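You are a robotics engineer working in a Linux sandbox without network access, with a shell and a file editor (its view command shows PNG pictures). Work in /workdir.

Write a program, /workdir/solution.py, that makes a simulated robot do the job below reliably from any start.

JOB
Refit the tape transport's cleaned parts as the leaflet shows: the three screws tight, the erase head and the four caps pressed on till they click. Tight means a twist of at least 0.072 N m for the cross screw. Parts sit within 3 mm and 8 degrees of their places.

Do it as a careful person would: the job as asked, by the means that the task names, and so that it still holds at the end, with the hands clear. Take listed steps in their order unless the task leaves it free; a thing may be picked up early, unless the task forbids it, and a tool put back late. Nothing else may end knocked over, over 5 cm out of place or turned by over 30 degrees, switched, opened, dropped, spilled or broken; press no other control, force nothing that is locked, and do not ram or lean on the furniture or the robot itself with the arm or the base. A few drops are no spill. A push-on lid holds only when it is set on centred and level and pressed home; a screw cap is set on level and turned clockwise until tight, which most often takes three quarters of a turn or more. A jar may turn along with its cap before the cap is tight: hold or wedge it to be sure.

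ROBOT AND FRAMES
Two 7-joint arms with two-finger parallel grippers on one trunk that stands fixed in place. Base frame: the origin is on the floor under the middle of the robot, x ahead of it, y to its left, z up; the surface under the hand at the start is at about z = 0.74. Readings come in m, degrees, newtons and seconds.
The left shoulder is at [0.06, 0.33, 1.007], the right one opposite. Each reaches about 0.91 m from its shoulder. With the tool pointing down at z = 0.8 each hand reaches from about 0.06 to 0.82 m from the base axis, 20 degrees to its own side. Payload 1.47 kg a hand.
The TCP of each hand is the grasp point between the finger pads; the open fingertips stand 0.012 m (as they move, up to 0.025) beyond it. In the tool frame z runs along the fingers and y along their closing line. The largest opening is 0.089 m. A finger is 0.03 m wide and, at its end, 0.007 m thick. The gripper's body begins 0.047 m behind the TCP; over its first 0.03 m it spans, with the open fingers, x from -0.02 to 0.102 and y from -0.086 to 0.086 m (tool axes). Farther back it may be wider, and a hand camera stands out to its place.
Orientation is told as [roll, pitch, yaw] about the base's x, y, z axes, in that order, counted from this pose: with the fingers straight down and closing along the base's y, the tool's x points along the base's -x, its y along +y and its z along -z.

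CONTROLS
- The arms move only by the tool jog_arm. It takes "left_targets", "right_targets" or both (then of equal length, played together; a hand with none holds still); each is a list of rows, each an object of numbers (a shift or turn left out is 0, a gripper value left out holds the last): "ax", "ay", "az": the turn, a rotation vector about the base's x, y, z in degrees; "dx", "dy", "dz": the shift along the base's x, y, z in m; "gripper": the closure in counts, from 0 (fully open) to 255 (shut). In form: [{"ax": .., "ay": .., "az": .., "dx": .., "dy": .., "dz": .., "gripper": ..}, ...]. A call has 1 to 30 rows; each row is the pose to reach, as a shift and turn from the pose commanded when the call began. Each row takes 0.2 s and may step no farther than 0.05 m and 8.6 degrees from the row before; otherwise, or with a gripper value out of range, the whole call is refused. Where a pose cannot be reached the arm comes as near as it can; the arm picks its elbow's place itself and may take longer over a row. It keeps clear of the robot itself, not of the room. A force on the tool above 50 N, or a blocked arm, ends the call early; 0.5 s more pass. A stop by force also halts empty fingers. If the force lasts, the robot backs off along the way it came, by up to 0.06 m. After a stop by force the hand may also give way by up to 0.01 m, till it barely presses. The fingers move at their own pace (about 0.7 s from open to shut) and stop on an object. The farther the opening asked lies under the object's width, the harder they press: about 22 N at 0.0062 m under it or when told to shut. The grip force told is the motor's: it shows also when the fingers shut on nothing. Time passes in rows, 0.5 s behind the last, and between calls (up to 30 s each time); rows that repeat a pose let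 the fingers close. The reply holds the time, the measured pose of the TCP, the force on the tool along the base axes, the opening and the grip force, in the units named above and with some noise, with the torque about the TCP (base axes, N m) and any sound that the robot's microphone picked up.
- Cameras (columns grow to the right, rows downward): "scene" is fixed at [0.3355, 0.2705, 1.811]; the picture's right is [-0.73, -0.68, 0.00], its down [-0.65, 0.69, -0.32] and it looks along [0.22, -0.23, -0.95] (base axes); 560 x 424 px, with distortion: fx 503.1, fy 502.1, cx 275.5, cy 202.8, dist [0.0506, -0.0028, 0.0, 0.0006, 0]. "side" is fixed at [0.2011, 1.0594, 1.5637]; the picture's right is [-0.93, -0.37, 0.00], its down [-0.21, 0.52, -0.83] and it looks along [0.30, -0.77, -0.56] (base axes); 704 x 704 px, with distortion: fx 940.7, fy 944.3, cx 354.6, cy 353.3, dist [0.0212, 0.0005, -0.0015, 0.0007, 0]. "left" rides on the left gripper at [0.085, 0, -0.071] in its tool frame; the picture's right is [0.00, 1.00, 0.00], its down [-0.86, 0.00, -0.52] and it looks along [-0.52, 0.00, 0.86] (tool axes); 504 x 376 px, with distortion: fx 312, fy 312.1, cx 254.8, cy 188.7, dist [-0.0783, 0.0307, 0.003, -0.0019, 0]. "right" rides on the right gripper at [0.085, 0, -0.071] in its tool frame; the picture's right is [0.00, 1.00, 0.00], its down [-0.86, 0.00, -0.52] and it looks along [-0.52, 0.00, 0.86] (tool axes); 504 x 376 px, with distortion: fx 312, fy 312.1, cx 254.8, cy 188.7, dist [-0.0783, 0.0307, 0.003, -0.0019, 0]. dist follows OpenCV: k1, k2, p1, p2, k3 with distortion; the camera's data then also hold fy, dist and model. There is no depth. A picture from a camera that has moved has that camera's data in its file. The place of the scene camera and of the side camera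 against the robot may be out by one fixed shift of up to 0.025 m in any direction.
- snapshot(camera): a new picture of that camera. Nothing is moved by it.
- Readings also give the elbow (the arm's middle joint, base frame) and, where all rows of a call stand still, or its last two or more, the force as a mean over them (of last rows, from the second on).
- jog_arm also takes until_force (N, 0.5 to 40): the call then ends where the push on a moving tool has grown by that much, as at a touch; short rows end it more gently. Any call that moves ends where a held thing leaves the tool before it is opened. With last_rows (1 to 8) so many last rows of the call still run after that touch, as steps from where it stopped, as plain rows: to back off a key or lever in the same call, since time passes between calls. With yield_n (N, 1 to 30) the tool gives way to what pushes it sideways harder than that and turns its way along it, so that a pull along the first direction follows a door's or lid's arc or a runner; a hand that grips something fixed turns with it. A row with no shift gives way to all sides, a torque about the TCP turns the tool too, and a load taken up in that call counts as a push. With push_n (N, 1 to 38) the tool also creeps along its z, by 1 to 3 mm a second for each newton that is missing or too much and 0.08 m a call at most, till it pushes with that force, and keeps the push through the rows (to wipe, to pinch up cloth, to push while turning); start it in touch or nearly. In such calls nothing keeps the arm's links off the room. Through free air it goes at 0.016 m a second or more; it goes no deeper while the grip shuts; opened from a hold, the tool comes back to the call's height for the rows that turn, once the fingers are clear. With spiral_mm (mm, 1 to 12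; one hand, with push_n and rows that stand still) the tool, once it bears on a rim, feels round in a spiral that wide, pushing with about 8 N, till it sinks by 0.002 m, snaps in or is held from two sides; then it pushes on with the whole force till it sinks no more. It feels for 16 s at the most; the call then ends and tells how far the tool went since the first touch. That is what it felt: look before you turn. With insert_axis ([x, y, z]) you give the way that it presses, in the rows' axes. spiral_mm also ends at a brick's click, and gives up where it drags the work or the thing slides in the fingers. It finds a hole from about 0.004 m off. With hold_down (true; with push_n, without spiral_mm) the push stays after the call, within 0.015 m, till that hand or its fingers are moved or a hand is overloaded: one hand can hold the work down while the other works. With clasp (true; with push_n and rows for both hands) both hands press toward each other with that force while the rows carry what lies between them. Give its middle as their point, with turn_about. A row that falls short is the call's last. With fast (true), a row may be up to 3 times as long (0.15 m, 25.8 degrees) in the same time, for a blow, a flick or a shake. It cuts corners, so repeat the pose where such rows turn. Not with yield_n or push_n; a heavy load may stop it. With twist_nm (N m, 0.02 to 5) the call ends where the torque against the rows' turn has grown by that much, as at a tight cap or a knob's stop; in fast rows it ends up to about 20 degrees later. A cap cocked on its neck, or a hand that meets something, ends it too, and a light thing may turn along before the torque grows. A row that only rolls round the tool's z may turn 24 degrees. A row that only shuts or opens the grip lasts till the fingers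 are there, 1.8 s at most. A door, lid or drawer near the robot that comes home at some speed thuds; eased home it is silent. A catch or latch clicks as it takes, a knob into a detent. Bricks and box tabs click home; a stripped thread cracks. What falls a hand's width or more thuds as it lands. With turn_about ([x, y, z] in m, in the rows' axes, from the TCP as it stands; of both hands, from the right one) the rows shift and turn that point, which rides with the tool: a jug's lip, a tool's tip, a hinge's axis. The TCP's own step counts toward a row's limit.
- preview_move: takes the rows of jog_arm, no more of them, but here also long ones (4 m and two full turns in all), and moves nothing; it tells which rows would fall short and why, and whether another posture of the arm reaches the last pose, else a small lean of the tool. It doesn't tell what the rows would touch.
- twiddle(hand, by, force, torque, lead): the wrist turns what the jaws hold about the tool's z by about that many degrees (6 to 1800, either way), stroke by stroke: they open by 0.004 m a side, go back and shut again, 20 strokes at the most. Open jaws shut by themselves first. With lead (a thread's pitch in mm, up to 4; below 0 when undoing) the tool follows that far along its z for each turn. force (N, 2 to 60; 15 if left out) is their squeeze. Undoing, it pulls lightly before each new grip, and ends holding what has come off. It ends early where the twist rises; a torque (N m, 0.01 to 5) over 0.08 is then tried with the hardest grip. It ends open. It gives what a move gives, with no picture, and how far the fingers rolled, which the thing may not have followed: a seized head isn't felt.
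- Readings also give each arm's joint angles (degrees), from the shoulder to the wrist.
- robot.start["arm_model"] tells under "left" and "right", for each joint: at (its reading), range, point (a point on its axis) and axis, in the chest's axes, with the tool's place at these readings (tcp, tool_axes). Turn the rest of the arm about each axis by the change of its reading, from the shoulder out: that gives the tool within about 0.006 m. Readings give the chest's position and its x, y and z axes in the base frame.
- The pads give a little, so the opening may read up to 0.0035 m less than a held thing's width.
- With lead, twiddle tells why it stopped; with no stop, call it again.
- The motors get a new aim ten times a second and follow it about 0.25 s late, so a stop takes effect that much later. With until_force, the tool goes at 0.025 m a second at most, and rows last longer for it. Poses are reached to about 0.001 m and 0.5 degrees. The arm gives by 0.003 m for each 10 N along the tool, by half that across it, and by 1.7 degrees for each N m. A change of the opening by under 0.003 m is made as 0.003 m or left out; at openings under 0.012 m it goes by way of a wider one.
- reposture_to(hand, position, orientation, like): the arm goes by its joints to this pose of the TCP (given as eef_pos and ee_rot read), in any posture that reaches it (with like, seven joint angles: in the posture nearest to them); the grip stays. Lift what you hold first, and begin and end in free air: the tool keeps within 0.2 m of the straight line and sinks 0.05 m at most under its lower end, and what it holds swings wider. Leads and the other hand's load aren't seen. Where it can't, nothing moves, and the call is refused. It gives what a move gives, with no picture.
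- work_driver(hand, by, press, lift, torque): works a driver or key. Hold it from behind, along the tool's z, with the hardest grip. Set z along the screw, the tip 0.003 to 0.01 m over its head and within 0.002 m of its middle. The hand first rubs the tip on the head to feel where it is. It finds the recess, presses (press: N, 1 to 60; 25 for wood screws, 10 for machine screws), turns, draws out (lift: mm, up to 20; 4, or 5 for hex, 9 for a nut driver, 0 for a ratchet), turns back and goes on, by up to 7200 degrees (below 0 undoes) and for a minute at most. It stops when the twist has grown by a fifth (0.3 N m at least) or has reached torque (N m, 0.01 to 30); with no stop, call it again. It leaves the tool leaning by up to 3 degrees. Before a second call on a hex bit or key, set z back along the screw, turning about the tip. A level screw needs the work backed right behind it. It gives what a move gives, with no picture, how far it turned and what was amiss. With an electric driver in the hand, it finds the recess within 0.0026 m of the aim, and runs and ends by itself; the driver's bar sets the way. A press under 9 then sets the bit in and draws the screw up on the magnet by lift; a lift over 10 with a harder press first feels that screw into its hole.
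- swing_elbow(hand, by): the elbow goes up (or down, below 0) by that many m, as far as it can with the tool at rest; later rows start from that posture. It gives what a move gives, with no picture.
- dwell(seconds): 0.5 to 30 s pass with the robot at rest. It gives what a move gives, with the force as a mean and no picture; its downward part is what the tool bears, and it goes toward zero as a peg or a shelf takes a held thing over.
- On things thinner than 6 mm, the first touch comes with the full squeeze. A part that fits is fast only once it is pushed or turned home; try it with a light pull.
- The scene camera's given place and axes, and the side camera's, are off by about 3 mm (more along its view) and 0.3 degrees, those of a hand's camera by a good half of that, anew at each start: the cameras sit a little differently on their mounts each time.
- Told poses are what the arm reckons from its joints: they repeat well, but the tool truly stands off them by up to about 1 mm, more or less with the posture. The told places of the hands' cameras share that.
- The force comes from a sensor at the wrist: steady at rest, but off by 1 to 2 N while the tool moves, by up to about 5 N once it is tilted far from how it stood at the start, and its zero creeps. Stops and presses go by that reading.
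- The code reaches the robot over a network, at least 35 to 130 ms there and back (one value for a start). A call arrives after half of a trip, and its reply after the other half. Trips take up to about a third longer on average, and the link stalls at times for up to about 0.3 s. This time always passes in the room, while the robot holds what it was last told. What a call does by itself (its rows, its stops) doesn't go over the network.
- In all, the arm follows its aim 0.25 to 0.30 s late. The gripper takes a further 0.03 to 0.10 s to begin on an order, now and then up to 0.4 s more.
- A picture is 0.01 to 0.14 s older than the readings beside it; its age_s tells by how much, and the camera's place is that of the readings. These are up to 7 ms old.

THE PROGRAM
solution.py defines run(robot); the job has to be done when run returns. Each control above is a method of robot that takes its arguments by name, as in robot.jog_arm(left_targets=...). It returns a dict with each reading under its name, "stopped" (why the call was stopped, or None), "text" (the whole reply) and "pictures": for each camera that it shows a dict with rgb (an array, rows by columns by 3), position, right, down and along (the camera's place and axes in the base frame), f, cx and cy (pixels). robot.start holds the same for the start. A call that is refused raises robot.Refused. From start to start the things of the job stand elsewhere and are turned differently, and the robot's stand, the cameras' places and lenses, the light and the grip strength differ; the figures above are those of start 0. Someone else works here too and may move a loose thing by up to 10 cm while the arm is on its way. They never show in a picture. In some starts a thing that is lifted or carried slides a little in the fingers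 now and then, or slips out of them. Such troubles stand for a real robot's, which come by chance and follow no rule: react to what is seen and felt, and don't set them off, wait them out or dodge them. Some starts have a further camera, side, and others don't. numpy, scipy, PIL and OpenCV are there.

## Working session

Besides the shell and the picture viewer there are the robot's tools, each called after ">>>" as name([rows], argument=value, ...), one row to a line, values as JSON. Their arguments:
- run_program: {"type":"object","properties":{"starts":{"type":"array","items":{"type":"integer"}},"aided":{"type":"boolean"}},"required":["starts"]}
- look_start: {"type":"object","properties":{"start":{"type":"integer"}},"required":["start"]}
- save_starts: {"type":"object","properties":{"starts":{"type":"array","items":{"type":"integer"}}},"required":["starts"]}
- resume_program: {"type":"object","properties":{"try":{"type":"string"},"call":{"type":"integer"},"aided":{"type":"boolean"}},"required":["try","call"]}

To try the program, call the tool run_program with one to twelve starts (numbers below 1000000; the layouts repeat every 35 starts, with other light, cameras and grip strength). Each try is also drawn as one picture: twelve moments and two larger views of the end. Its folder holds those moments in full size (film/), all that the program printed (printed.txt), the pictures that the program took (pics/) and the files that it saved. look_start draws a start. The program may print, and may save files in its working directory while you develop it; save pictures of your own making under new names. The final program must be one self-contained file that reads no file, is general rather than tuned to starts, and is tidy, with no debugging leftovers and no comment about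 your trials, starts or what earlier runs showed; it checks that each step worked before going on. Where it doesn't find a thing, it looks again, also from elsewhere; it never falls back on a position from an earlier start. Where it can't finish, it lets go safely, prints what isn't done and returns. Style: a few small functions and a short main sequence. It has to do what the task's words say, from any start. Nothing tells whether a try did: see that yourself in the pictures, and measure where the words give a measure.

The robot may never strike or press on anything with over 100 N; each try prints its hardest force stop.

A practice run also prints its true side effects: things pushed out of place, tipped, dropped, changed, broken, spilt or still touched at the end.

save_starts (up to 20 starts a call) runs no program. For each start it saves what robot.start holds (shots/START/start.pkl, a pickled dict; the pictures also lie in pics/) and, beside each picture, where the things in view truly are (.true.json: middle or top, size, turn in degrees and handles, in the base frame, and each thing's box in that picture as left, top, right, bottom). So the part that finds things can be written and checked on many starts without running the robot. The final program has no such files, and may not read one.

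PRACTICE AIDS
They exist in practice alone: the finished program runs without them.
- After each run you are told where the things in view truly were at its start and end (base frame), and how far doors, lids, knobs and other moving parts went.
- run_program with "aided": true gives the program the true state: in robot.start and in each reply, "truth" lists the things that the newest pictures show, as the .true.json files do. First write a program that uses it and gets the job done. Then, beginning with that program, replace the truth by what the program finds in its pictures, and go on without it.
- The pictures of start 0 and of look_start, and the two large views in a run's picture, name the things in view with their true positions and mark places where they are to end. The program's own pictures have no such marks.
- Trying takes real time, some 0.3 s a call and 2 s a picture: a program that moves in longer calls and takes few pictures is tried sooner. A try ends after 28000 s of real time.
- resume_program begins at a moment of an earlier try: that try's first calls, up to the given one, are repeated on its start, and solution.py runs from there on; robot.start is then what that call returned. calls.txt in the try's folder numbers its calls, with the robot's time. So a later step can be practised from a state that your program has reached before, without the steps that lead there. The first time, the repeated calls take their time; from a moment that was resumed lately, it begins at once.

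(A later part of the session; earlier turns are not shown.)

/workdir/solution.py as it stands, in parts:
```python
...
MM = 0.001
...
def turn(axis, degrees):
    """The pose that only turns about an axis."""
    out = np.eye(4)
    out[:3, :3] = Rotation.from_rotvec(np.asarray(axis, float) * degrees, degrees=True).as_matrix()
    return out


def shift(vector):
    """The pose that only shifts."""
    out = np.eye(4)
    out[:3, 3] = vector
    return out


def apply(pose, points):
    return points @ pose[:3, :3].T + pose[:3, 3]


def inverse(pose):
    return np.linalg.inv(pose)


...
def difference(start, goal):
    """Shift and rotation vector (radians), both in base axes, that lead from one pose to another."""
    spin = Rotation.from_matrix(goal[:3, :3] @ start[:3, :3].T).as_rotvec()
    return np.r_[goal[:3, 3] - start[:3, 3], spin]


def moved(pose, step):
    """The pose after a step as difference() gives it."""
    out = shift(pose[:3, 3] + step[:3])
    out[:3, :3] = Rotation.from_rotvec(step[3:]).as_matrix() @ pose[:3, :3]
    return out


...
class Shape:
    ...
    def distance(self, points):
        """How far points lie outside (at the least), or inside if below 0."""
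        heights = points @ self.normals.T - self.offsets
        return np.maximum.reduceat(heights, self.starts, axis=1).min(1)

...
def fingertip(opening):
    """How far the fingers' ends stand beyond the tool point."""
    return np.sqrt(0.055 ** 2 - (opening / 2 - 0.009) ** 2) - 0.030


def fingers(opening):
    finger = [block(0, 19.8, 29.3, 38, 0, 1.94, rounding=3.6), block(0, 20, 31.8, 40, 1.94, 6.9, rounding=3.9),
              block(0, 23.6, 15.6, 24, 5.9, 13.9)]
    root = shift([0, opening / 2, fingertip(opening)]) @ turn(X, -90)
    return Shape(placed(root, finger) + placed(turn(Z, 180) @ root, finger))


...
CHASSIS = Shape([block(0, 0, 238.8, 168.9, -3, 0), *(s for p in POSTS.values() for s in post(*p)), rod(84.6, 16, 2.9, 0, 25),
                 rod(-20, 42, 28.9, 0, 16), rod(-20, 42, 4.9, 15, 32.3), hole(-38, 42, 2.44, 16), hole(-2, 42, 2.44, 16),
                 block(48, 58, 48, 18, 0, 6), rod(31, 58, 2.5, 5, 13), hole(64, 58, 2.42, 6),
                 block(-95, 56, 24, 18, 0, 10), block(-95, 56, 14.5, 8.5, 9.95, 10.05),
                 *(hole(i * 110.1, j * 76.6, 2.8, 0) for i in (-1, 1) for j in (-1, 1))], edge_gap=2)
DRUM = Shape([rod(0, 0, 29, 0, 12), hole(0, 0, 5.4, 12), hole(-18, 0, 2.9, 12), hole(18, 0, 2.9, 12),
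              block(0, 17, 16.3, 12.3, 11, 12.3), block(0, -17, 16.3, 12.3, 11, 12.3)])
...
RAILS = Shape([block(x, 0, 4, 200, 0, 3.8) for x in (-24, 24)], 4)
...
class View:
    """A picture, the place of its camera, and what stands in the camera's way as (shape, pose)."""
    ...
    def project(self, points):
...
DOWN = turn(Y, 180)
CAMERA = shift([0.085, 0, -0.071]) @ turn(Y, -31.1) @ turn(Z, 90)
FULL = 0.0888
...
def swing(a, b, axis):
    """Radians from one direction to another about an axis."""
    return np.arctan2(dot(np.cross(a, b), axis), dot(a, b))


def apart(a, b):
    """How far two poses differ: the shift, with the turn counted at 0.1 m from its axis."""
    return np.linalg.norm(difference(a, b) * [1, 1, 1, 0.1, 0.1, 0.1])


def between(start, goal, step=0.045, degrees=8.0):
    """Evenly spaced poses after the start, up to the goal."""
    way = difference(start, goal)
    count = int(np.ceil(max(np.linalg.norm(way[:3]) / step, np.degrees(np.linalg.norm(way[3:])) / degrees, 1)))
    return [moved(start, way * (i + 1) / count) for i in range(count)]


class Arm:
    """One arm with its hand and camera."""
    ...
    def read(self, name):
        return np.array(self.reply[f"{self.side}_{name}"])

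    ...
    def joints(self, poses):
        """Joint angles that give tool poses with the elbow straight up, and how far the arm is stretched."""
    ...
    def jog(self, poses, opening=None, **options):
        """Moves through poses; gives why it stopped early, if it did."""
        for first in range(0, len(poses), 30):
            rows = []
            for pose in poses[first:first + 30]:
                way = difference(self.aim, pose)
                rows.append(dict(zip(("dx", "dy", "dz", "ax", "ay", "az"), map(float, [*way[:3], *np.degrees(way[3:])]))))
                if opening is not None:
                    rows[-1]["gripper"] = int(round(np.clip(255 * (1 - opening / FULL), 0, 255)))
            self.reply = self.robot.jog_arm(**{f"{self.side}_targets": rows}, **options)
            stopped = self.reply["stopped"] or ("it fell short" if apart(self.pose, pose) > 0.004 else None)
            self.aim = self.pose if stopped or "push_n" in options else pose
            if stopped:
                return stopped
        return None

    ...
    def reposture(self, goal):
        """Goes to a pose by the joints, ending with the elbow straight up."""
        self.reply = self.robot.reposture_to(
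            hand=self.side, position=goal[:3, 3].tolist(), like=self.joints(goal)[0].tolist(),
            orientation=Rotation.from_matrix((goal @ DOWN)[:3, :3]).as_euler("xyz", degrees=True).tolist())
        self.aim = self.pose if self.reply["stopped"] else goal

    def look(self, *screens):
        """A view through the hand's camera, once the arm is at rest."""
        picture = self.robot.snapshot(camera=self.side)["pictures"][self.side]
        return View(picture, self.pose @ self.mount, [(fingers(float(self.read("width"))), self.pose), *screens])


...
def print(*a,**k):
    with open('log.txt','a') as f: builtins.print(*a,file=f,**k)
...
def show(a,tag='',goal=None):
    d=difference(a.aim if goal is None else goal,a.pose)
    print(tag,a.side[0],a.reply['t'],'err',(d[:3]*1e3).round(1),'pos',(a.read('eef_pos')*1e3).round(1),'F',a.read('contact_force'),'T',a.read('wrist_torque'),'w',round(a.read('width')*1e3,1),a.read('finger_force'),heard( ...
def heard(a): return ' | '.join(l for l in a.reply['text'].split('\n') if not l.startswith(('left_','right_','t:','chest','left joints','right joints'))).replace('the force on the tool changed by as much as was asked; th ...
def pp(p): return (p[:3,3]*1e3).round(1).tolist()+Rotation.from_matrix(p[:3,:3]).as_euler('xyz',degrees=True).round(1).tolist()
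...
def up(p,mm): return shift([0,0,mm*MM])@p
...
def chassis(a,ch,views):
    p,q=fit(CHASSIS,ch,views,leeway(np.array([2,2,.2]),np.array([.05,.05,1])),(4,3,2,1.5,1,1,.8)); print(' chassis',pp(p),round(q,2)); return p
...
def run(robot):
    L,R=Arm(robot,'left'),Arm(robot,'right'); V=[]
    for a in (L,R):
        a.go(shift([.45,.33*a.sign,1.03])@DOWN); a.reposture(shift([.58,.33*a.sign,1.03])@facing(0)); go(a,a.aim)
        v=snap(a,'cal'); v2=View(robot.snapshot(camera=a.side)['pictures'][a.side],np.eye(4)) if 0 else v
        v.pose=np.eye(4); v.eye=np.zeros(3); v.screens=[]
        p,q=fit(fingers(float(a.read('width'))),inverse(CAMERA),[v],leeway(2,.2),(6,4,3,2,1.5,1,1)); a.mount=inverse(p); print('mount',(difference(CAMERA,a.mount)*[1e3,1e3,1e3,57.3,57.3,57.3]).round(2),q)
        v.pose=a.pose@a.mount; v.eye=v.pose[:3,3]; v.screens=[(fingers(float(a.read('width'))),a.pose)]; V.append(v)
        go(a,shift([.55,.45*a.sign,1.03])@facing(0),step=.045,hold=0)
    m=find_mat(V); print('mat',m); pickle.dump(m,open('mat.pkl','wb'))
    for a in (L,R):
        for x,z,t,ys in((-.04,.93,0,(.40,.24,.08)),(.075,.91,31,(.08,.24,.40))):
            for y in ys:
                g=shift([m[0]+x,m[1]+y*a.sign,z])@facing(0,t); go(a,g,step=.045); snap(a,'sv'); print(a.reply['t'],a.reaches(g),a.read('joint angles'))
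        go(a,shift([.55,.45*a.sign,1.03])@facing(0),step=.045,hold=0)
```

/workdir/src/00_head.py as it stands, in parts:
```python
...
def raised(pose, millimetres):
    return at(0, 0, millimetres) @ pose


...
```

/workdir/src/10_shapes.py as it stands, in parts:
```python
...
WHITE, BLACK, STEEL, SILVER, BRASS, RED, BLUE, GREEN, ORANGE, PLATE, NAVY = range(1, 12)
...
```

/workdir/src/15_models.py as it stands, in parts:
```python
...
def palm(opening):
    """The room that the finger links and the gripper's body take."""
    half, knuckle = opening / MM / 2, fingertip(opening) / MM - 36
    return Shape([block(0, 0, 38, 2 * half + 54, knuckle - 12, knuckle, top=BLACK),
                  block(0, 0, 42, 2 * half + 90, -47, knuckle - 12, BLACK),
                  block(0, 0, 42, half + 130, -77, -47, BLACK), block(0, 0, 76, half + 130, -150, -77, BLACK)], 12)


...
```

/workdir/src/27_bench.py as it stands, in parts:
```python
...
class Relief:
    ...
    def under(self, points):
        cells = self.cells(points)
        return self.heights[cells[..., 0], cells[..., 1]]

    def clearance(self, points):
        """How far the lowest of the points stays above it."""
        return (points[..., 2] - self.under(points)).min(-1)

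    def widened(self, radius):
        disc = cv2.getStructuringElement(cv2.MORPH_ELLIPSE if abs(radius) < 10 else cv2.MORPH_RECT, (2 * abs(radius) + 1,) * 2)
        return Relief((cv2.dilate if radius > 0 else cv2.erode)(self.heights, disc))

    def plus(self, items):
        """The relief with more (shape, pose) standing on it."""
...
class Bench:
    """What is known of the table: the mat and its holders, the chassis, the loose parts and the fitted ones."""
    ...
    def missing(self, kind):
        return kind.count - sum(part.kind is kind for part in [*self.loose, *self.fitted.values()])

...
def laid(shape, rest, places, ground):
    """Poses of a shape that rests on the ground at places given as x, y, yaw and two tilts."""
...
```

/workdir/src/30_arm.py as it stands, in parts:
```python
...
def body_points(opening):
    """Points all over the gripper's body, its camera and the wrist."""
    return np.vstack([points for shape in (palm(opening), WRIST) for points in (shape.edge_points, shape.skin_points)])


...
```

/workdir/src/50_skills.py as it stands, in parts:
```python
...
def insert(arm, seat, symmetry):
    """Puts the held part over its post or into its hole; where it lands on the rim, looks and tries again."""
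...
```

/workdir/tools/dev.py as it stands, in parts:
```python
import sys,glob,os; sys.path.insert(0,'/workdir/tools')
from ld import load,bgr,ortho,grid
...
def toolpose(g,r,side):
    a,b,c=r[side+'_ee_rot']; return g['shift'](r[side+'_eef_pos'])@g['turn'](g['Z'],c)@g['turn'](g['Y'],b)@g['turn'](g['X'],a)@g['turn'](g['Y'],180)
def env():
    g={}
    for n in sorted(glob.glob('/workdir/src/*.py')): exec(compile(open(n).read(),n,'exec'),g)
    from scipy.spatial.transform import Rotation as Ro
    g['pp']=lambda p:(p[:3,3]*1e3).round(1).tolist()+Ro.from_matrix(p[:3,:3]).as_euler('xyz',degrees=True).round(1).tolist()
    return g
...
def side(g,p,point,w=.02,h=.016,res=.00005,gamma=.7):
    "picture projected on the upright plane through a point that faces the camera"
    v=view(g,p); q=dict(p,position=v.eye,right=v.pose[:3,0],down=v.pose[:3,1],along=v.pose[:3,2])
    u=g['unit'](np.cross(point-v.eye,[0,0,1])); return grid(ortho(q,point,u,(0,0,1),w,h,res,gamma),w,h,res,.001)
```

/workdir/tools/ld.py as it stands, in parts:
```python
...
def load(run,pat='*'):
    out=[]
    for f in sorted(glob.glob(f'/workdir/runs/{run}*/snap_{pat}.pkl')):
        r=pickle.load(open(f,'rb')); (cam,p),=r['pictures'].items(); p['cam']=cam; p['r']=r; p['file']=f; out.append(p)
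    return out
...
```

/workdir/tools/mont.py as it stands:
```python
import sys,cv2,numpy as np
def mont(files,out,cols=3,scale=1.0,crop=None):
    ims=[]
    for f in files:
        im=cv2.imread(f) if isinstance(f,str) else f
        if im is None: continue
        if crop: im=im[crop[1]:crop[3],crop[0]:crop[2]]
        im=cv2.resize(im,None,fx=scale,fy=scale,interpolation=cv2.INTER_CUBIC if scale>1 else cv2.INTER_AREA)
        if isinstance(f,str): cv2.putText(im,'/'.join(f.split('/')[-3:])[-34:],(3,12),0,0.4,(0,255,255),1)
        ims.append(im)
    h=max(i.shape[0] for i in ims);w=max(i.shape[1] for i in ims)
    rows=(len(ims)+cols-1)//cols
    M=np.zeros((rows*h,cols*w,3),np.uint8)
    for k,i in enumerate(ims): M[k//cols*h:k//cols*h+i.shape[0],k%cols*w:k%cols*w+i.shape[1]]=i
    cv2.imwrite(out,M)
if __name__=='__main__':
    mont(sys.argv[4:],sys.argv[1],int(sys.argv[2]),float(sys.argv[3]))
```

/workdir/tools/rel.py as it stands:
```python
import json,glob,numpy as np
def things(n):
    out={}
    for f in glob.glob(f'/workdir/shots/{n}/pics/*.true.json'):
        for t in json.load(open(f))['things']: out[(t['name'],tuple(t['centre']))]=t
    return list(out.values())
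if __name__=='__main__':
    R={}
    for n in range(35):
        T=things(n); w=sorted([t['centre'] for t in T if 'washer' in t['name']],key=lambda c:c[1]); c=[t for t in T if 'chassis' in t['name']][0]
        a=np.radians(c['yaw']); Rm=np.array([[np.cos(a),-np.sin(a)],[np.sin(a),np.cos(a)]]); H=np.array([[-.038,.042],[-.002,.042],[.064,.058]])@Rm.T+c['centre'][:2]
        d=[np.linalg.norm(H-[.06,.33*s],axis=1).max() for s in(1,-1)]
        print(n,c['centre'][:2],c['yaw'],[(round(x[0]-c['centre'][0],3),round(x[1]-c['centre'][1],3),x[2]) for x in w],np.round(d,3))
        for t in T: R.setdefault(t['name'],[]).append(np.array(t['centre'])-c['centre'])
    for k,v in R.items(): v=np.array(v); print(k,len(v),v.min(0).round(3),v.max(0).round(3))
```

```bash
cd /workdir && cat > tools/mock.py <<'E'
"""Offline stand-in for the robot: kinematics, a crude renderer and trivial contact rules (for finding program errors only)."""
import sys,os,time,pickle,traceback
sys.path.insert(0,'/workdir/tools')
from dev import *
from rel import things
M=env(); globals().update({k:v for k,v in M.items() if k[0]!='_' and k not in('np','cv2','side','run')})
MATC=np.array([.80,1,.72])*80
def rgb(t): gm=np.exp(np.log(88)+t[2]); return np.array([gm*np.exp(t[0]-.11),gm,gm*np.exp(t[1]-.28)])-8
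COL={c:rgb(m) for c,(m,_) in TINTS.items()}; COL[0]=rgb((.19,.03,.2)); COL['mat']=rgb((0,0,0)); COL['wood']=rgb(WOOD); COL['hole']=np.array([15.,15,15])
class Refused(Exception): pass
class Obj:
    def __init__(s,kind,pose): s.kind,s.shape,s.pose,s.seat,s.turned,s.clicked=kind,kind.shape,pose,None,0,False
class Robot:
    Refused=Refused
    def __init__(s,n,seed=0):
        s.rng=np.random.default_rng(seed+n); T=things(n%35); s.t=0; s.calls=0; s.pics=0; s.notes=[]
        st=pickle.load(open(f'/workdir/shots/{n%35}/start.pkl','rb')); s.cam=st['pictures']['left']; s.start=dict(st)
        w=sorted([t['centre'] for t in T if 'washer' in t['name']],key=lambda c:c[1]); c=[t for t in T if 'chassis' in t['name']][0]
        cand=[shift([w[0][0]+.011,w[0][1]-dy,MAT_TOP]) for dy in(.19,.25)]
        s.mat=cand[0] if len(w)>1 and abs(w[1][1]-w[0][1]-.06)<.01 else min(cand,key=lambda m:abs(m[1,3]-c['centre'][1]))
        s.chassis=shift([*c['centre'][:2],PLATE_TOP])@turn(Z,c['yaw']); s.bare=Bench(s.mat).bare; s.objs=[Obj(SCREWDRIVER,s.mat@RAILS)]
        for t in T:
            k=[k for k in LOOSE_KINDS if k.name in t['name']]
            if k: s.put(k[0],t['centre'],t['yaw'],turn(Y,90*round(t['tilt']/90)))
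        for k in LOOSE_KINDS:
            while sum(o.kind is k for o in s.objs)<k.count:
                p=s.mat[:3,3]+np.r_[s.rng.uniform(-.25,.12),s.rng.uniform(-.44,.48),0]; r=s.relief().widened(22)
                if r.under(p)-s.bare.widened(-22).under(p)<.001: s.put(k,p,s.rng.uniform(0,360),k.rests[s.rng.integers(len(k.rests))])
        s.arm={a:Arm(s,a) for a in('left','right')}; s.pose={a:s.arm[a].pose for a in s.arm}; s.cmd=dict(s.pose); s.w={a:FULL for a in s.arm}; s.held={a:None for a in s.arm}
        s.mount={a:CAMERA@moved(np.eye(4),s.rng.normal(size=6)*[.001,.001,.001,.002,.002,.002]) for a in s.arm}; s.sound=''
        px=np.indices((376,504)).reshape(2,-1)[::-1].T.astype(float); c=s.cam
        f=cv2.undistortPoints(px[:,None],np.array([[c['f'],0,c['cx']],[0,c['fy'],c['cy']],[0,0,1]]),c['dist'])[:,0]; s.rays=np.float32(np.c_[f,np.ones(len(f))].reshape(376,504,3))
        s.chassis0=s.chassis.copy()
    def put(s,k,c,yaw,rest): s.objs.append(Obj(k,laid(k.shape,rest,np.array([[c[0],c[1],yaw,0,0]]),s.bare)[0]))
    def note(s,x):
        if not s.notes or s.notes[-1]!=x: s.notes.append(x); print(f'   MOCK t={s.t:.0f}',x,flush=True)
    def relief(s,but=()): return s.bare.plus([(CHASSIS,s.chassis)]+[(o.shape,o.pose) for o in s.objs if o not in but])
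    def reply(s,stopped=None):
        r=dict(stopped=stopped,t=round(s.t,1),text=s.sound); s.sound=''; s.calls+=1
        for a,p in s.pose.items():
            r[a+'_eef_pos']=p[:3,3].round(4); r[a+'_ee_rot']=Rotation.from_matrix((p@DOWN)[:3,:3]).as_euler('xyz',degrees=True).round(1); r[a+'_width']=round(s.w[a],4)
            r[a+'_joint angles']=s.arm[a].joints(p)[0].round(1); r[a+'_contact_force']=np.zeros(3); r[a+'_wrist_torque']=np.zeros(3); r[a+'_finger_force']=0
        return r
    def dwell(s,seconds): s.t+=seconds; return s.reply()
    def snapshot(s,camera):
        s.pics+=1; s.t+=.1; P=s.pose[camera]@s.mount[camera]; v=View(dict(s.cam,rgb=np.zeros((376,504,3),np.uint8)),P); R=s.rays@np.float32(P[:3,:3].T)
        depth=(TABLE_TOP-P[2,3])/np.minimum(R[...,2],-1e-3); img=np.empty((376,504,3),np.float32); img[:]=COL['wood']
        items=[(MAT,s.mat),(HOLDERS,s.mat),(CHASSIS,s.chassis)]+[(o.shape,o.pose) for o in s.objs]+[(f(round(s.w[a],4)),s.pose[a]) for a in s.arm for f in(fingers,palm)]
        for shape,pose in items:
            back=inverse(pose); eye=apply(back,v.eye); ends=[*shape.starts[1:],len(shape.offsets)]
            for sol,a,b in zip(shape.solids,shape.starts,ends):
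                C=apply(pose,np.vstack([sol[0][0],sol[1][0]])); d=(C-v.eye)@P[:3,2]
                if d.max()<.01: continue
                u=v.project(C); x0,y0,x1,y1=(0,0,504,376) if d.min()<.02 or shape.radius>.1 and np.ptp(C,axis=0).max()>.1 else np.clip([*(u.min(0)-3),*(u.max(0)+4)],0,[504,376,504,376]).astype(int)
                if x1<=x0 or y1<=y0: continue
                N=np.float32(shape.normals[a:b]@back[:3,:3]); room=np.float32(shape.offsets[a:b]-shape.normals[a:b]@eye); den=R[y0:y1,x0:x1]@N.T; t=room/(den+1e-12)
                tin=np.where(den<0,t,-9); f=tin.argmax(-1); tin=tin.max(-1); hit=(tin<np.where(den>0,t,9).min(-1))&(tin>.01)&(tin<depth[y0:y1,x0:x1])
                thin=np.linalg.norm(sol[0][0][-1]-sol[1][0][0])<.0002 and not sol[0][1]
                col=np.array([COL['hole'] if thin else COL['mat'] if shape is MAT else COL[BLACK]*.6 if len(shape.solids)==6 and shape.radius>.02 and not c and shape is not DRUM else COL[c] for _,c in sol])*(.55+.45*np.clip(N@[.15,.1,1],0,1)+.08*N[:,0])[:,None]
                depth[y0:y1,x0:x1][hit]=tin[hit]; img[y0:y1,x0:x1][hit]=col[f[hit]]
        img=cv2.GaussianBlur(img,(0,0),.7)+s.rng.normal(size=img.shape)*1.5
        return dict(s.reply(),pictures={camera:dict(s.cam,rgb=np.uint8(np.clip(img,0,255)))})
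    def reposture_to(s,hand,position,orientation,like):
        p=shift(position); p[:3,:3]=Rotation.from_euler('xyz',orientation,degrees=True).as_matrix(); s.pose[hand]=s.cmd[hand]=p@DOWN; s.t+=3; return s.reply()
    def seat_of(s,o):
        best=None
        for seat in [DRUM_SEAT,AUDIO_SEAT,*SCREW_SEATS,*LATER_SEATS]:
            h=s.chassis@seat.pose; p=o.pose
            if seat.kind is not o.kind or any(x.seat is seat for x in s.objs if x is not o): continue
            if p[2,2]<0 and len(o.kind.turns)>o.kind.fold: p=p@o.kind.turns[1]
            d=np.linalg.norm((p-h)[:2,3])
            if d<.008 and p[2,2]>.99: best=seat,h,d,(p-h)[2,3]
        return best
    def blocked(s,a,ground,last):
        "what the hand or its load is in touch with"
        p,o=s.pose[a],s.held[a] and s.held[a][0]
        if o is not None and o!='chassis':
            m=s.seat_of(o)
            if m:
                seat,h,d,z=m
                if d>.001 and z<seat.entry*MM-.0005: return 'rim'
                if z<(0.003 if o.kind is CROSS_SCREW else 0):
                    if seat.clicks and not o.clicked: o.clicked=True; s.sound='heard: a click'
                    return 'seat'
            elif o.kind is SCREWDRIVER and s.screw_at(o):
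                sc=s.screw_at(o); head=apply(sc.pose,.0193*Z)
                if o.pose[2,3]<head[2]-(.0025 if np.linalg.norm((o.pose[:3,3]-head)[:2])<.002 else 0): return 'screw'
            elif ground.clearance(apply(o.pose,o.shape.feet))<-.0003: return 'load'
        if ground.clearance(apply(p,fingers(round(s.w[a],4)).edge_points))<-.0008: return 'fingers'
        if ground.clearance(apply(p,body_points(round(s.w[a],4))))<0: return 'body'
        b='left' if a=='right' else 'right'
        if np.linalg.norm((p-s.pose[b])[:3,3])<.6:
            Q=apply(inverse(s.pose[b])@p,np.vstack([body_points(round(s.w[a],4)),fingers(round(s.w[a],4)).feet]))
            d=min(sh.distance(Q).min() for sh in(WRIST,palm(round(s.w[b],4)),fingers(round(s.w[b],4))))
            if d<.003: return 'other hand %.0f'%(d*1e3)
    def screw_at(s,o): return next((x for x in s.objs if x.kind is CROSS_SCREW and x.seat and np.linalg.norm((x.pose-o.pose)[:2,3])<.0045),None)
    def set(s,a,p):
        s.pose[a]=p
        if s.held[a]:
            o,rel=s.held[a]
            if o=='chassis':
                new=shift(((p@rel)-s.chassis)[:3,3]*[1,1,0])
                for x in s.objs:
                    if x.seat: x.pose=new@x.pose
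                s.chassis=new@s.chassis
            else: o.pose=p@rel
    def fingers_to(s,a,w):
        p=s.pose[a]; other=s.held['left' if a=='right' else 'right']
        if s.held[a] and w>s.w[a]+.002:
            o=s.held[a][0]; s.held[a]=None
            if o!='chassis' and not(other and other[0] is o):
                m=s.seat_of(o)
                if m and m[2]<.0012 and m[3]<m[0].entry*MM:
                    o.seat=m[0]; up=o.pose if o.pose[2,2]>0 else o.pose@o.kind.turns[1]; o.pose=raised(shift(m[1][:3,3])@turn(Z,swing(X,up[:3,0],Z)),2.9*(o.kind is CROSS_SCREW)); s.note('seated '+m[0].name)
                else:
                    drop=s.relief([o]).clearance(apply(o.pose,o.shape.feet)); o.pose=raised(o.pose,-drop*1e3); s.note(f'laid {o.kind.name} drop {drop*1e3:.1f}')
        elif not s.held[a] and w<s.w[a]:
            for o in s.objs+['chassis']:
                shape,pose=(CHASSIS,s.chassis) if o=='chassis' else (o.shape,o.pose)
                Q=apply(inverse(p)@pose,np.vstack([shape.edge_points,shape.skin_points])); tip=fingertip(s.w[a])
                for _ in range(2):
                    m=(abs(Q[:,0])<.0147)&(Q[:,2]<tip)&(Q[:,2]>tip-.038)&(abs(Q[:,1])<s.w[a]/2+.001)
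                    if m.sum()>3: tip=fingertip(np.ptp(Q[m,1]))
                if m.sum()>3 and np.ptp(Q[m,1])>w:
                    if o!='chassis':
                        o.seat=None
                        if not(other and other[0] is o): o.pose=shift(-p[:3,1]*(Q[m,1].max()+Q[m,1].min())/2)@o.pose
                        pose=o.pose
                    s.held[a]=(o,inverse(p)@pose); w=np.ptp(Q[m,1])-.0006; break
        if s.held[a] and w<.003: return
        s.w[a]=w
    def work_driver(s,hand,by,press,lift,torque):
        sc=s.screw_at(s.held[hand][0]); s.t+=30; sc.turned=min(sc.turned+by,1350); sc.pose[2,3]=PLATE_TOP+sc.seat.pose[2,3]+.0029*(1-sc.turned/1350)
        return s.reply('the twist has grown' if sc.turned>=1350 else None)
    def jog_arm(s,left_targets=None,right_targets=None,until_force=None,push_n=None,twist_nm=None):
        a,rows=('left',left_targets) if left_targets else ('right',right_targets); base=s.cmd[a]; last=np.zeros(6); stopped=None
        if not 0<len(rows)<=30: raise Refused('rows')
        steps=[np.array([r.get(k,0) for k in('dx','dy','dz','ax','ay','az')])*[1,1,1,*[np.pi/180]*3] for r in rows]; goals=[moved(base,x) for x in steps]
        for p,q in zip([base]+goals,goals):
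            d=difference(p,q); pure=np.linalg.norm(np.cross(d[3:],p[:3,2]))<.003 and np.linalg.norm(d[:3])<1e-4
            if np.linalg.norm(d[:3])>.05 or np.degrees(np.linalg.norm(d[3:]))>(24.01 if pure else 8.6): raise Refused(f'step too long {d}')
        ground=s.relief([s.held[a][0]] if s.held[a] else []); noise=shift(s.rng.normal(size=3)*.0002) if abs(steps[-1]).max()>0 and not until_force else np.eye(4)
        if s.held[a] and s.held[a][0]=='chassis': ground=s.bare
        for r,q in zip(rows,goals):
            J,span=s.arm[a].joints(q); s.t+=max(.2,np.linalg.norm((q-s.cmd[a])[:3,3])/.025*bool(until_force))
            if span>.6489 or abs(J[6])>175 or abs(J[4])>175 or abs(J[0])>175: s.note(f'UNREACHABLE {a} {pp(q)} {J.round()} {span:.3f}'); break
            for p in between(s.cmd[a],q,.0004 if until_force else .01):
                was=s.pose[a]; s.set(a,noise@p); s.cmd[a]=p; b=s.blocked(a,ground,was)
                if b and until_force and p[2,3]<=was[2,3]+1e-4:
                    stopped='force'
                    if b not in('seat','screw'): s.note(f'touch {b}')
                    break
                if b and p[2,3]<was[2,3]+.0005 and np.linalg.norm((p-was)[:3,3])>.001: s.note(f'COLLISION {a} {b} at {pp(p)}')
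            if stopped: break
            if push_n and s.screw_at(s.held[a][0]):
                o=s.held[a][0]; sc=s.screw_at(o); deg=np.degrees(np.linalg.norm(steps[0][3:]))
                if o.pose[2,3]<apply(sc.pose,.0193*Z)[2]-.0015: sc.turned+=deg; sc.pose=raised(sc.pose,-deg/1350*2.9)
                if sc.turned>1350: stopped='twist'; s.note('tight '+sc.seat.name); break
            if 'gripper' in r: s.fingers_to(a,FULL*(1-r['gripper']/255))
        s.t+=.6; return s.reply(stopped)
if __name__=='__main__':
    src=open(sys.argv[1]).read()
    for n in map(int,sys.argv[2].split(',')):
        d=f'/workdir/mock/{n}'; os.system(f'rm -rf {d}; mkdir -p {d}'); os.chdir(d); r=Robot(n); G={'__name__':'solution'}; t0=time.process_time(); print('== layout',n,flush=True)
        exec(compile(src,'solution.py','exec'),G)
        try: G['run'](r)
        except Exception: traceback.print_exc(limit=-6,file=sys.stdout)
        print(f'== layout {n}: t={r.t:.0f} calls {r.calls} pics {r.pics} cpu {time.process_time()-t0:.0f} seated',sum(bool(o.seat) for o in r.objs),'of 19; tight',[round(o.turned) for o in r.objs if o.kind is CROSS_SCREW],'driver off',round(apart(r.objs[0].pose,r.mat@RAILS)*1e3),'chassis off',((r.chassis-r.chassis0)[:2,3]*1e3).round(),flush=True)
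E
mkdir -p dev mock && cat > dev/trace.py <<'E'


# ================================================================ development tracing
import builtins, pickle, time, traceback, sys
np.set_printoptions(suppress=True, linewidth=200, precision=4)
DEV = dict(n=0, depth=0, t=0, calls=0, t0=time.time(), fits=[], quiet=0)


def log(*a):
    with open("log.txt", "a") as f:
        builtins.print(f"{DEV['t']:7.1f} #{DEV['calls']:<4d}" + " " * DEV["depth"], *a, file=f)


def pp(p):
    return (p[:3, 3] * 1e3).round(1).tolist() + Rotation.from_matrix(p[:3, :3]).as_euler("xyz", degrees=True).round(1).tolist()


def dd(a, b):
    d = difference(a, b)
    return (d[:3] * 1e3).round(1).tolist() + np.degrees(d[3:]).round(1).tolist()


NAMES = {id(v): k for k, v in list(globals().items()) if isinstance(v, Shape)}
NAMES.update({id(k.shape): k.name for k in LOOSE_KINDS})


def brief(x):
    if isinstance(x, (Seat, Kind)):
        return x.name
    if isinstance(x, Arm):
        return x.side[0].upper()
    if isinstance(x, Thing):
        return f"<{x.kind.name} {pp(x.pose)} {np.round(getattr(x, 'note', ()), 2).tolist()}>"
    if isinstance(x, np.ndarray):
        return str(pp(x)) if x.shape == (4, 4) else str((x * 1e3).round(1).tolist()) if x.size < 7 else "arr"
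    if isinstance(x, (tuple, list)):
        return "(" + ", ".join(brief(v) for v in x[:6]) + ")"
    if isinstance(x, (float, np.floating)):
        return f"{x:.4g}"
    return str(x) if isinstance(x, (int, str, bool, np.bool_)) or x is None else "."


def traced(name, owner=None, show=True):
    inner = getattr(owner, name) if owner else globals()[name]

    def outer(*a, **k):
        log(name, *[brief(x) for x in a] if show else [], *[f"{n}={brief(v)}" for n, v in k.items()])
        DEV["depth"] += 1
        c0 = time.process_time()
        try:
            out = inner(*a, **k)
            cpu = time.process_time() - c0
            if out is not None or cpu > 20:
                log("->", brief(out), f"cpu {cpu:.0f}" * (cpu > 3))
            return out
        except Exception as e:
            if not getattr(e, "told", 0):
                log("!!", type(e).__name__, e, "" if isinstance(e, Trouble) else traceback.format_exc(limit=-4))
                e.told = 1
            raise
        finally:
            DEV["depth"] -= 1
    setattr(owner, name, outer) if owner else globals().__setitem__(name, outer)


def _call(self, control, _inner=Arm.call, **k):
    out = _inner(self, control, **k)
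    DEV["t"] = self.reply["t"]
    DEV["calls"] += 1
    text = " | ".join(l for l in self.reply["text"].split("\n") if not l.startswith(("left_", "right_", "t:", "chest", "left joints", "right joints")))
    text = text.replace("the force on the tool changed by as much as was asked; the commanded pose now lies on the row's line, as far along as the tool got", "FORCE")
    opts = {n: v for n, v in k.items() if not n.endswith("targets") and n not in ("hand", "position", "orientation", "like")}
    rows = k.get(self.side + "_targets", [])
    if text or opts or out or (rows and "gripper" in rows[0] and len(rows) == 2) or abs(self.read("contact_force")).max() > 6:
        log(f". {self.side[0].upper()} {control[:4]} {len(rows)} {opts} {(self.read('eef_pos') * 1e3).round(1).tolist()} F{self.read('contact_force').tolist()} T{self.read('wrist_torque').tolist()} w{self.width * 1e3:.1f}/{self.read('finger_force')}", text[:400])
    with open("moves.txt", "a") as f:
        builtins.print(DEV["t"], DEV["calls"], self.side[0], control, len(rows), pp(self.pose), self.read("joint angles").tolist(), self.read("contact_force").tolist(), self.width, round(time.time() - DEV["t0"]), file=f)
    return out


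def _look(self, _inner=Arm.look):
    snapshot, got = self.robot.snapshot, {}

    class Spy:
        def snapshot(_, **k):
            got.update(snapshot(**k))
            return got
    robot, self.robot = self.robot, Spy()
    try:
        view = _inner(self)
    finally:
        self.robot = robot
    DEV["calls"] += 1
    view.n = DEV["n"]
    DEV["n"] += 1
    d = {k: v for k, v in self.reply.items() if k != "pictures"}
    d.update(pictures=got["pictures"], tool=self.pose, width=self.width, side=self.side, mount=self.mount, held=self.held and (self.held.kind.name, self.held.pose))
    if self.bench:
        b = self.bench
        d["bench"] = dict(mat=b.mat, chassis=b.chassis, loose=[(t.kind.name, t.pose) for t in b.loose], fitted=[(s.name, t.pose) for s, t in b.fitted.items()])
    pickle.dump(d, open(f"snap_{view.n:03d}_{self.side[0]}.pkl", "wb"))
    return view


def _best_fit(shape, guesses, views, *a, _inner=best_fit, **k):
    pose, agreement = _inner(shape, guesses, views, *a, **k)
    if not DEV["quiet"]:
        log(f"fit {NAMES.get(id(shape))} v{[getattr(v, 'n', -1) for v in views]} moved {dd(guesses[0], pose)} agree {agreement.mean():.2f} n{len(agreement)}")
        with open("fits.pkl", "ab") as f:
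            pickle.dump((NAMES.get(id(shape)), [getattr(v, "n", -1) for v in views], guesses[0], pose), f)
    return pose, agreement


def _recognise(*a, _inner=recognise):
    DEV["quiet"] += 1
    try:
        return _inner(*a)
    finally:
        DEV["quiet"] -= 1


def _take_stock(bench, views, _inner=take_stock):
    c0 = time.process_time()
    _inner(bench, views)
    log("stock v", views[0].n, "chassis", pp(bench.chassis), "missing", [k.name for k in LOOSE_KINDS for _ in range(bench.missing(k))], f"cpu {time.process_time() - c0:.0f}")


def _run(robot, _inner=run):
    try:
        _inner(robot)
    except Exception:
        log("CRASH", traceback.format_exc(limit=-5))
        builtins.print("CRASH")
    log("end; real", round(time.time() - DEV["t0"]), "cpu", round(time.process_time()))


Arm.call, Arm.look, best_fit, recognise, take_stock, run = _call, _look, _best_fit, _recognise, _take_stock, _run
for _name in TRACED if "TRACED" in globals() else ():
    if _name in globals():
        traced(_name)
E
sed -i 's/^for _name in TRACED if "TRACED" in globals() else ():/for _name in "survey inspect locate plan pick lay_down insert press sight_seat recover refit hand_over stow_driver tighten stroke finish tighten_screws choose_worker drag sight_driver".split():/' dev/trace.py
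cat > mk.sh <<'E'
# sh mk.sh dev [extra files] | sh mk.sh final
if [ "$1" = final ]; then cat src/*.py | grep -v '# dev$' > solution.py
else shift; cat src/*.py "$@" dev/trace.py > ${OUT:-solution.py}; fi
E
export OMP_NUM_THREADS=1; OUT=/tmp/s.py sh mk.sh dev; timeout 550 python tools/mock.py /tmp/s.py 0; cut -c1-220 mock/0/log.txt | tail -40
```

```text
== layout 0
   MOCK t=1 UNREACHABLE left [450.0, 330.0, 1030.0, 180.0, 0.0, 180.0] [   0.  -17.    0.  124.   -0.   73. -180.] 0.414
Stopped: the left arm stopped: it fell short. Not done: head drum, audio head, audio head's screw, left drum screw, right drum screw, erase head, left guide, middle guide, right guide, supply washer, take-up washer, supply reel, take-up reel, pinch roller, idler wheel, supply cap, idler cap, take-up cap, pinch cap, tightening the screws.
== layout 0: t=2 calls 1 pics 0 cpu 1 seated 0 of 19; tight [0, 0, 0] driver off 0 chassis off [0. 0.]
    1.8 #1    end; real 0 cpu 3
```

```bash
cd /workdir && sed -i 's/if span>.6489 or abs(J\[6\])>175 or/if span>.6489 or abs(J[6])>175 and s.pics>1 or/' tools/mock.py && export OMP_NUM_THREADS=1; timeout 550 python tools/mock.py /tmp/s.py 0; cut -c1-220 mock/0/log.txt | tail -40
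```

```text
== layout 0
   MOCK t=80 seated head drum
   MOCK t=116 seated audio head
   MOCK t=153 touch load
   MOCK t=154 laid screw drop -0.4
   MOCK t=191 seated audio head's screw
Stopped: the audio head's screw sits askew. Not done: audio head's screw, left drum screw, right drum screw, erase head, left guide, middle guide, right guide, supply washer, take-up washer, supply reel, take-up reel, pinch roller, idler wheel, supply cap, idler cap, take-up cap, pinch cap, tightening the screws.
== layout 0: t=371 calls 273 pics 49 cpu 92 seated 3 of 19; tight [0, 0, 0] driver off 0 chassis off [0. 0.]
  305.1 #224    . R jog_ 2 {} [695.2, -109.6, 825.7] F[0.0, 0.0, 0.0] T[0.0, 0.0, 0.0] w12.9/0 
  306.3 #225   sight_seat . audio head's screw
  310.2 #229    . R jog_ 2 {} [649.6, -118.5, 841.2] F[0.0, 0.0, 0.0] T[0.0, 0.0, 0.0] w88.8/0 
  311.4 #231    fit CHASSIS v[41, 42] moved [-0.0, -0.1, -0.0, 0.0, -0.0, 0.1] agree 0.60 n1544
  311.4 #231    fit screw v[41, 42] moved [-0.2, 0.2, 2.8, 0.5, 0.3, -0.0] agree 0.61 n138
  311.4 #231    -> ([693.9, -97.7, 788.2, -0.0, 0.7, -69.0], 2.808, 0.1668) 
  311.4 #231   plan . <screw [693.9, -97.7, 788.2, 0.0, -0.7, 115.0] []> audio head's screw 2.5
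  311.4 #231    -> (R, [698.0, -106.4, 828.1, 180.0, -6.8, -65.0], <screw [-14.3, 0.0, 38.4, 180.0, 7.5, 180.0] []>, 0.0084, None, [0.0, 0.0, 0.0, 0.0, 0.0, -165.0]) 
  311.4 #231   pick R <screw [693.9, -97.7, 788.2, 0.0, -0.7, 115.0] []> [698.0, -106.4, 828.1, 180.0, -6.8, -65.0] <screw [-14.3, 0.0, 38.4, 180.0, 7.5, 180.0] []> 0.0084
  320.3 #234    . R jog_ 10 {'until_force': 5} [698.0, -106.4, 832.0] F[0.0, 0.0, 0.0] T[0.0, 0.0, 0.0] w17.4/0 
  322.1 #235    . R jog_ 6 {'until_force': 3} [698.0, -106.4, 827.3] F[0.0, 0.0, 0.0] T[0.0, 0.0, 0.0] w17.4/0 
  323.1 #236    . R jog_ 2 {} [698.0, -106.4, 827.3] F[0.0, 0.0, 0.0] T[0.0, 0.0, 0.0] w7.9/0 
  324.5 #237   insert R audio head's screw [0.0, 0.0, 0.0, 0.0, 0.0, -165.0]
  327.3 #240    fit screw v[43] moved [-0.0, 0.0, -0.1, -0.1, -0.0, 0.0] agree 0.58 n90
  327.3 #240    fit CHASSIS v[43] moved [0.1, 0.0, -0.1, 0.0, -0.0, 0.0] agree 0.51 n787
  331.0 #242    . R jog_ 9 {'until_force': 2.5} [699.6, -105.4, 831.6] F[0.0, 0.0, 0.0] T[0.0, 0.0, 0.0] w7.9/0 
  332.2 #243    . R jog_ 4 {'until_force': 5} [699.6, -105.4, 827.2] F[0.0, 0.0, 0.0] T[0.0, 0.0, 0.0] w7.9/0 
  333.2 #244    . R jog_ 2 {} [699.6, -105.4, 827.2] F[0.0, 0.0, 0.0] T[0.0, 0.0, 0.0] w12.9/0 
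  334.4 #245   sight_seat . audio head's screw
  340.7 #251    fit CHASSIS v[44, 45] moved [0.0, -0.0, 0.0, 0.0, -0.0, -0.0] agree 0.61 n1425
  340.7 #251    fit screw v[44, 45] moved [-0.1, -0.0, 2.6, -0.2, 0.2, 0.2] agree 0.59 n136
  340.7 #251    -> ([694.1, -97.9, 787.9, -0.2, -0.1, -68.8], 2.622, 0.06121) 
  340.7 #251   plan . <screw [694.1, -97.9, 787.9, 0.0, -0.2, -138.0] []> audio head's screw 3
  340.7 #251    -> (R, [702.2, -106.7, 826.5, 179.8, -0.0, -48.0], <screw [-12.0, 0.0, 38.6, 180.0, 0.0, 180.0] []>, 0.0084, None, [0.0, 0.0, 0.0, 0.0, 0.0, -165.0]) 
  340.7 #251   pick R <screw [694.1, -97.9, 787.9, 0.0, -0.2, -138.0] []> [702.2, -106.7, 826.5, 179.8, -0.0, -48.0] <screw [-12.0, 0.0, 38.6, 180.0, 0.0, 180.0] []> 0.0084
  346.6 #254    . R jog_ 10 {'until_force': 5} [702.2, -106.7, 830.5] F[0.0, 0.0, 0.0] T[0.0, 0.0, 0.0] w17.4/0 
  348.4 #255    . R jog_ 6 {'until_force': 3} [702.2, -106.7, 825.8] F[0.0, 0.0, 0.0] T[0.0, 0.0, 0.0] w17.4/0 
  349.4 #256    . R jog_ 2 {} [702.2, -106.7, 825.8] F[0.0, 0.0, 0.0] T[0.0, 0.0, 0.0] w7.8/0 
  350.8 #257   insert R audio head's screw [0.0, 0.0, 0.0, 0.0, 0.0, -165.0]
  353.6 #260    fit screw v[46] moved [-0.2, 0.3, 0.1, 0.2, 0.2, 0.0] agree 0.54 n91
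  353.6 #260    fit CHASSIS v[46] moved [0.0, 0.0, 0.0, -0.0, -0.0, -0.0] agree 0.50 n869
  357.3 #262    . R jog_ 9 {'until_force': 2.5} [701.2, -107.8, 830.2] F[0.0, 0.0, 0.0] T[0.0, 0.0, 0.0] w7.8/0 
  358.5 #263    . R jog_ 4 {'until_force': 5} [701.2, -107.8, 825.8] F[0.0, 0.0, 0.0] T[0.0, 0.0, 0.0] w7.8/0 
  359.5 #264    . R jog_ 2 {} [701.2, -107.8, 825.8] F[0.0, 0.0, 0.0] T[0.0, 0.0, 0.0] w12.9/0 
  360.7 #265   sight_seat . audio head's screw
  367.4 #271    fit CHASSIS v[47, 48] moved [-0.1, -0.1, 0.0, 0.0, -0.0, 0.0] agree 0.62 n1409
  367.4 #271    fit screw v[47, 48] moved [-0.1, -0.2, 2.6, -0.5, 0.0, -0.1] agree 0.59 n136
  367.4 #271    -> ([694.1, -98.1, 788.0, -0.1, -0.4, -69.0], 2.647, 0.1175) 
  367.4 #271   !! Trouble the audio head's screw sits askew 
  371.5 #273  end; real 92 cpu 93
```

```bash
cd /workdir && sed -i 's/if z<(0.003 if o.kind is CROSS_SCREW else 0):/if z<0:/; s/,2.9\*(o.kind is CROSS_SCREW)); s.note/,0); s.note/; s/+.0029\*(1-sc.turned\/1350)/-.0029*sc.turned\/1350/' tools/mock.py && export OMP_NUM_THREADS=1; (timeout 560 python tools/mock.py /tmp/s.py 0 > /tmp/m0.txt 2>&1 & timeout 560 python tools/mock.py /tmp/s.py 20 > /tmp/m1.txt 2>&1; wait); cut -c1-250 /tmp/m0.txt /tmp/m1.txt; grep -h '!!' mock/0/log.txt mock/20/log.txt
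```

```text
== layout 0
   MOCK t=80 seated head drum
   MOCK t=116 seated audio head
   MOCK t=153 touch load
   MOCK t=154 laid screw drop -0.4
   MOCK t=191 seated audio head's screw
   MOCK t=230 touch load
   MOCK t=230 laid screw drop -0.4
   MOCK t=266 seated left drum screw
   MOCK t=298 touch load
   MOCK t=299 laid screw drop -0.7
   MOCK t=333 seated right drum screw
solution.py:1569: UserWarning: Gimbal lock detected. Setting third angle to zero since it is not possible to uniquely determine all angles.
   MOCK t=370 touch fingers
   MOCK t=387 touch load
   MOCK t=387 laid screwdriver drop -0.7
   MOCK t=463 touch fingers
   MOCK t=480 touch load
   MOCK t=480 laid screwdriver drop -0.6
   MOCK t=553 touch fingers
   MOCK t=569 touch load
   MOCK t=570 laid screwdriver drop -0.7
Stopped: the hand met the screwdriver too early. Not done: erase head, left guide, middle guide, right guide, supply washer, take-up washer, supply reel, take-up reel, pinch roller, idler wheel, supply cap, idler cap, take-up cap, pinch cap, tighteni
== layout 0: t=614 calls 451 pics 93 cpu 223 seated 5 of 19; tight [0, 0, 0] driver off 1 chassis off [0. 0.]
== layout 20
   MOCK t=149 seated head drum
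   MOCK t=186 seated audio head
   MOCK t=228 seated audio head's screw
   MOCK t=265 touch load
   MOCK t=266 laid screw drop -0.4
   MOCK t=296 seated left drum screw
   MOCK t=336 touch fingers
   MOCK t=337 seated right drum screw
solution.py:1569: UserWarning: Gimbal lock detected. Setting third angle to zero since it is not possible to uniquely determine all angles.
   MOCK t=375 touch fingers
   MOCK t=387 touch load
   MOCK t=388 laid screwdriver drop -0.5
   MOCK t=460 touch fingers
   MOCK t=472 touch load
   MOCK t=473 laid screwdriver drop -0.4
   MOCK t=545 touch fingers
   MOCK t=558 touch load
   MOCK t=559 laid screwdriver drop -0.4
Stopped: the hand met the screwdriver too early. Not done: erase head, left guide, middle guide, right guide, supply washer, take-up washer, supply reel, take-up reel, pinch roller, idler wheel, supply cap, idler cap, take-up cap, pinch cap, tighteni
== layout 20: t=602 calls 469 pics 103 cpu 247 seated 5 of 19; tight [0, 0, 0] driver off 1 chassis off [-125.   15.]
  376.4 #262    !! Trouble the hand met the screwdriver too early 
  469.4 #332    !! Trouble the hand met the screwdriver too early 
  559.2 #402    !! Trouble the hand met the screwdriver too early 
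  610.8 #449   !! Trouble the hand met the screwdriver too early 
  380.4 #280    !! Trouble the hand met the screwdriver too early 
  465.8 #350    !! Trouble the hand met the screwdriver too early 
  551.2 #420    !! Trouble the hand met the screwdriver too early 
  599.2 #467   !! Trouble the hand met the screwdriver too early 
```

```bash
cd /workdir && sed -i 's/ground=s.relief(\[s.held\[a\]\[0\]\] if s.held\[a\] else \[\])/ground=s.relief([h[0] for h in s.held.values() if h])/' tools/mock.py && sed -i '1a import warnings; warnings.simplefilter("ignore")' tools/mock.py && sed -i 's/^import builtins, pickle, time, traceback, sys/import builtins, pickle, time, traceback, sys, warnings\nwarnings.simplefilter("ignore", UserWarning)/' dev/trace.py && OUT=/tmp/s.py sh mk.sh dev; export OMP_NUM_THREADS=1; (timeout 560 python tools/mock.py /tmp/s.py 0 > /tmp/m0.txt 2>&1 & timeout 560 python tools/mock.py /tmp/s.py 20 > /tmp/m1.txt 2>&1; wait); cut -c1-250 /tmp/m0.txt /tmp/m1.txt | grep -v 'seated\|laid screw ' ; grep -h '!!' mock/0/log.txt mock/20/log.txt
```

```text
== layout 0
   MOCK t=153 touch load
   MOCK t=230 touch load
   MOCK t=298 touch load
   MOCK t=451 touch load
   MOCK t=452 laid screwdriver drop -0.3
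   MOCK t=608 touch load
   MOCK t=609 laid screwdriver drop -0.6
   MOCK t=762 touch load
   MOCK t=763 laid screwdriver drop -0.6
Stopped: the right arm has no free way. Not done: erase head, left guide, middle guide, right guide, supply washer, take-up washer, supply reel, take-up reel, pinch roller, idler wheel, supply cap, idler cap, take-up cap, pinch cap, tightening the sc
== layout 20
   MOCK t=265 touch load
   MOCK t=336 touch fingers
   MOCK t=411 touch load
   MOCK t=412 laid screwdriver drop -0.3
   MOCK t=519 touch load
   MOCK t=520 laid screwdriver drop -0.4
   MOCK t=628 touch load
   MOCK t=629 laid screwdriver drop -0.4
Stopped: the left arm has no free way. Not done: erase head, left guide, middle guide, right guide, supply washer, take-up washer, supply reel, take-up reel, pinch roller, idler wheel, supply cap, idler cap, take-up cap, pinch cap, tightening the scr
  401.1 #275    !! Trouble the right arm has no free way 
  558.4 #380    !! Trouble the right arm has no free way 
  712.5 #485    !! Trouble the right arm has no free way 
  803.7 #554   !! Trouble the right arm has no free way 
  385.8 #282    !! Trouble the left arm has no free way 
  494.7 #365    !! Trouble the left arm has no free way 
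  603.2 #448    !! Trouble the left arm has no free way 
  669.3 #506   !! Trouble the left arm has no free way 
```

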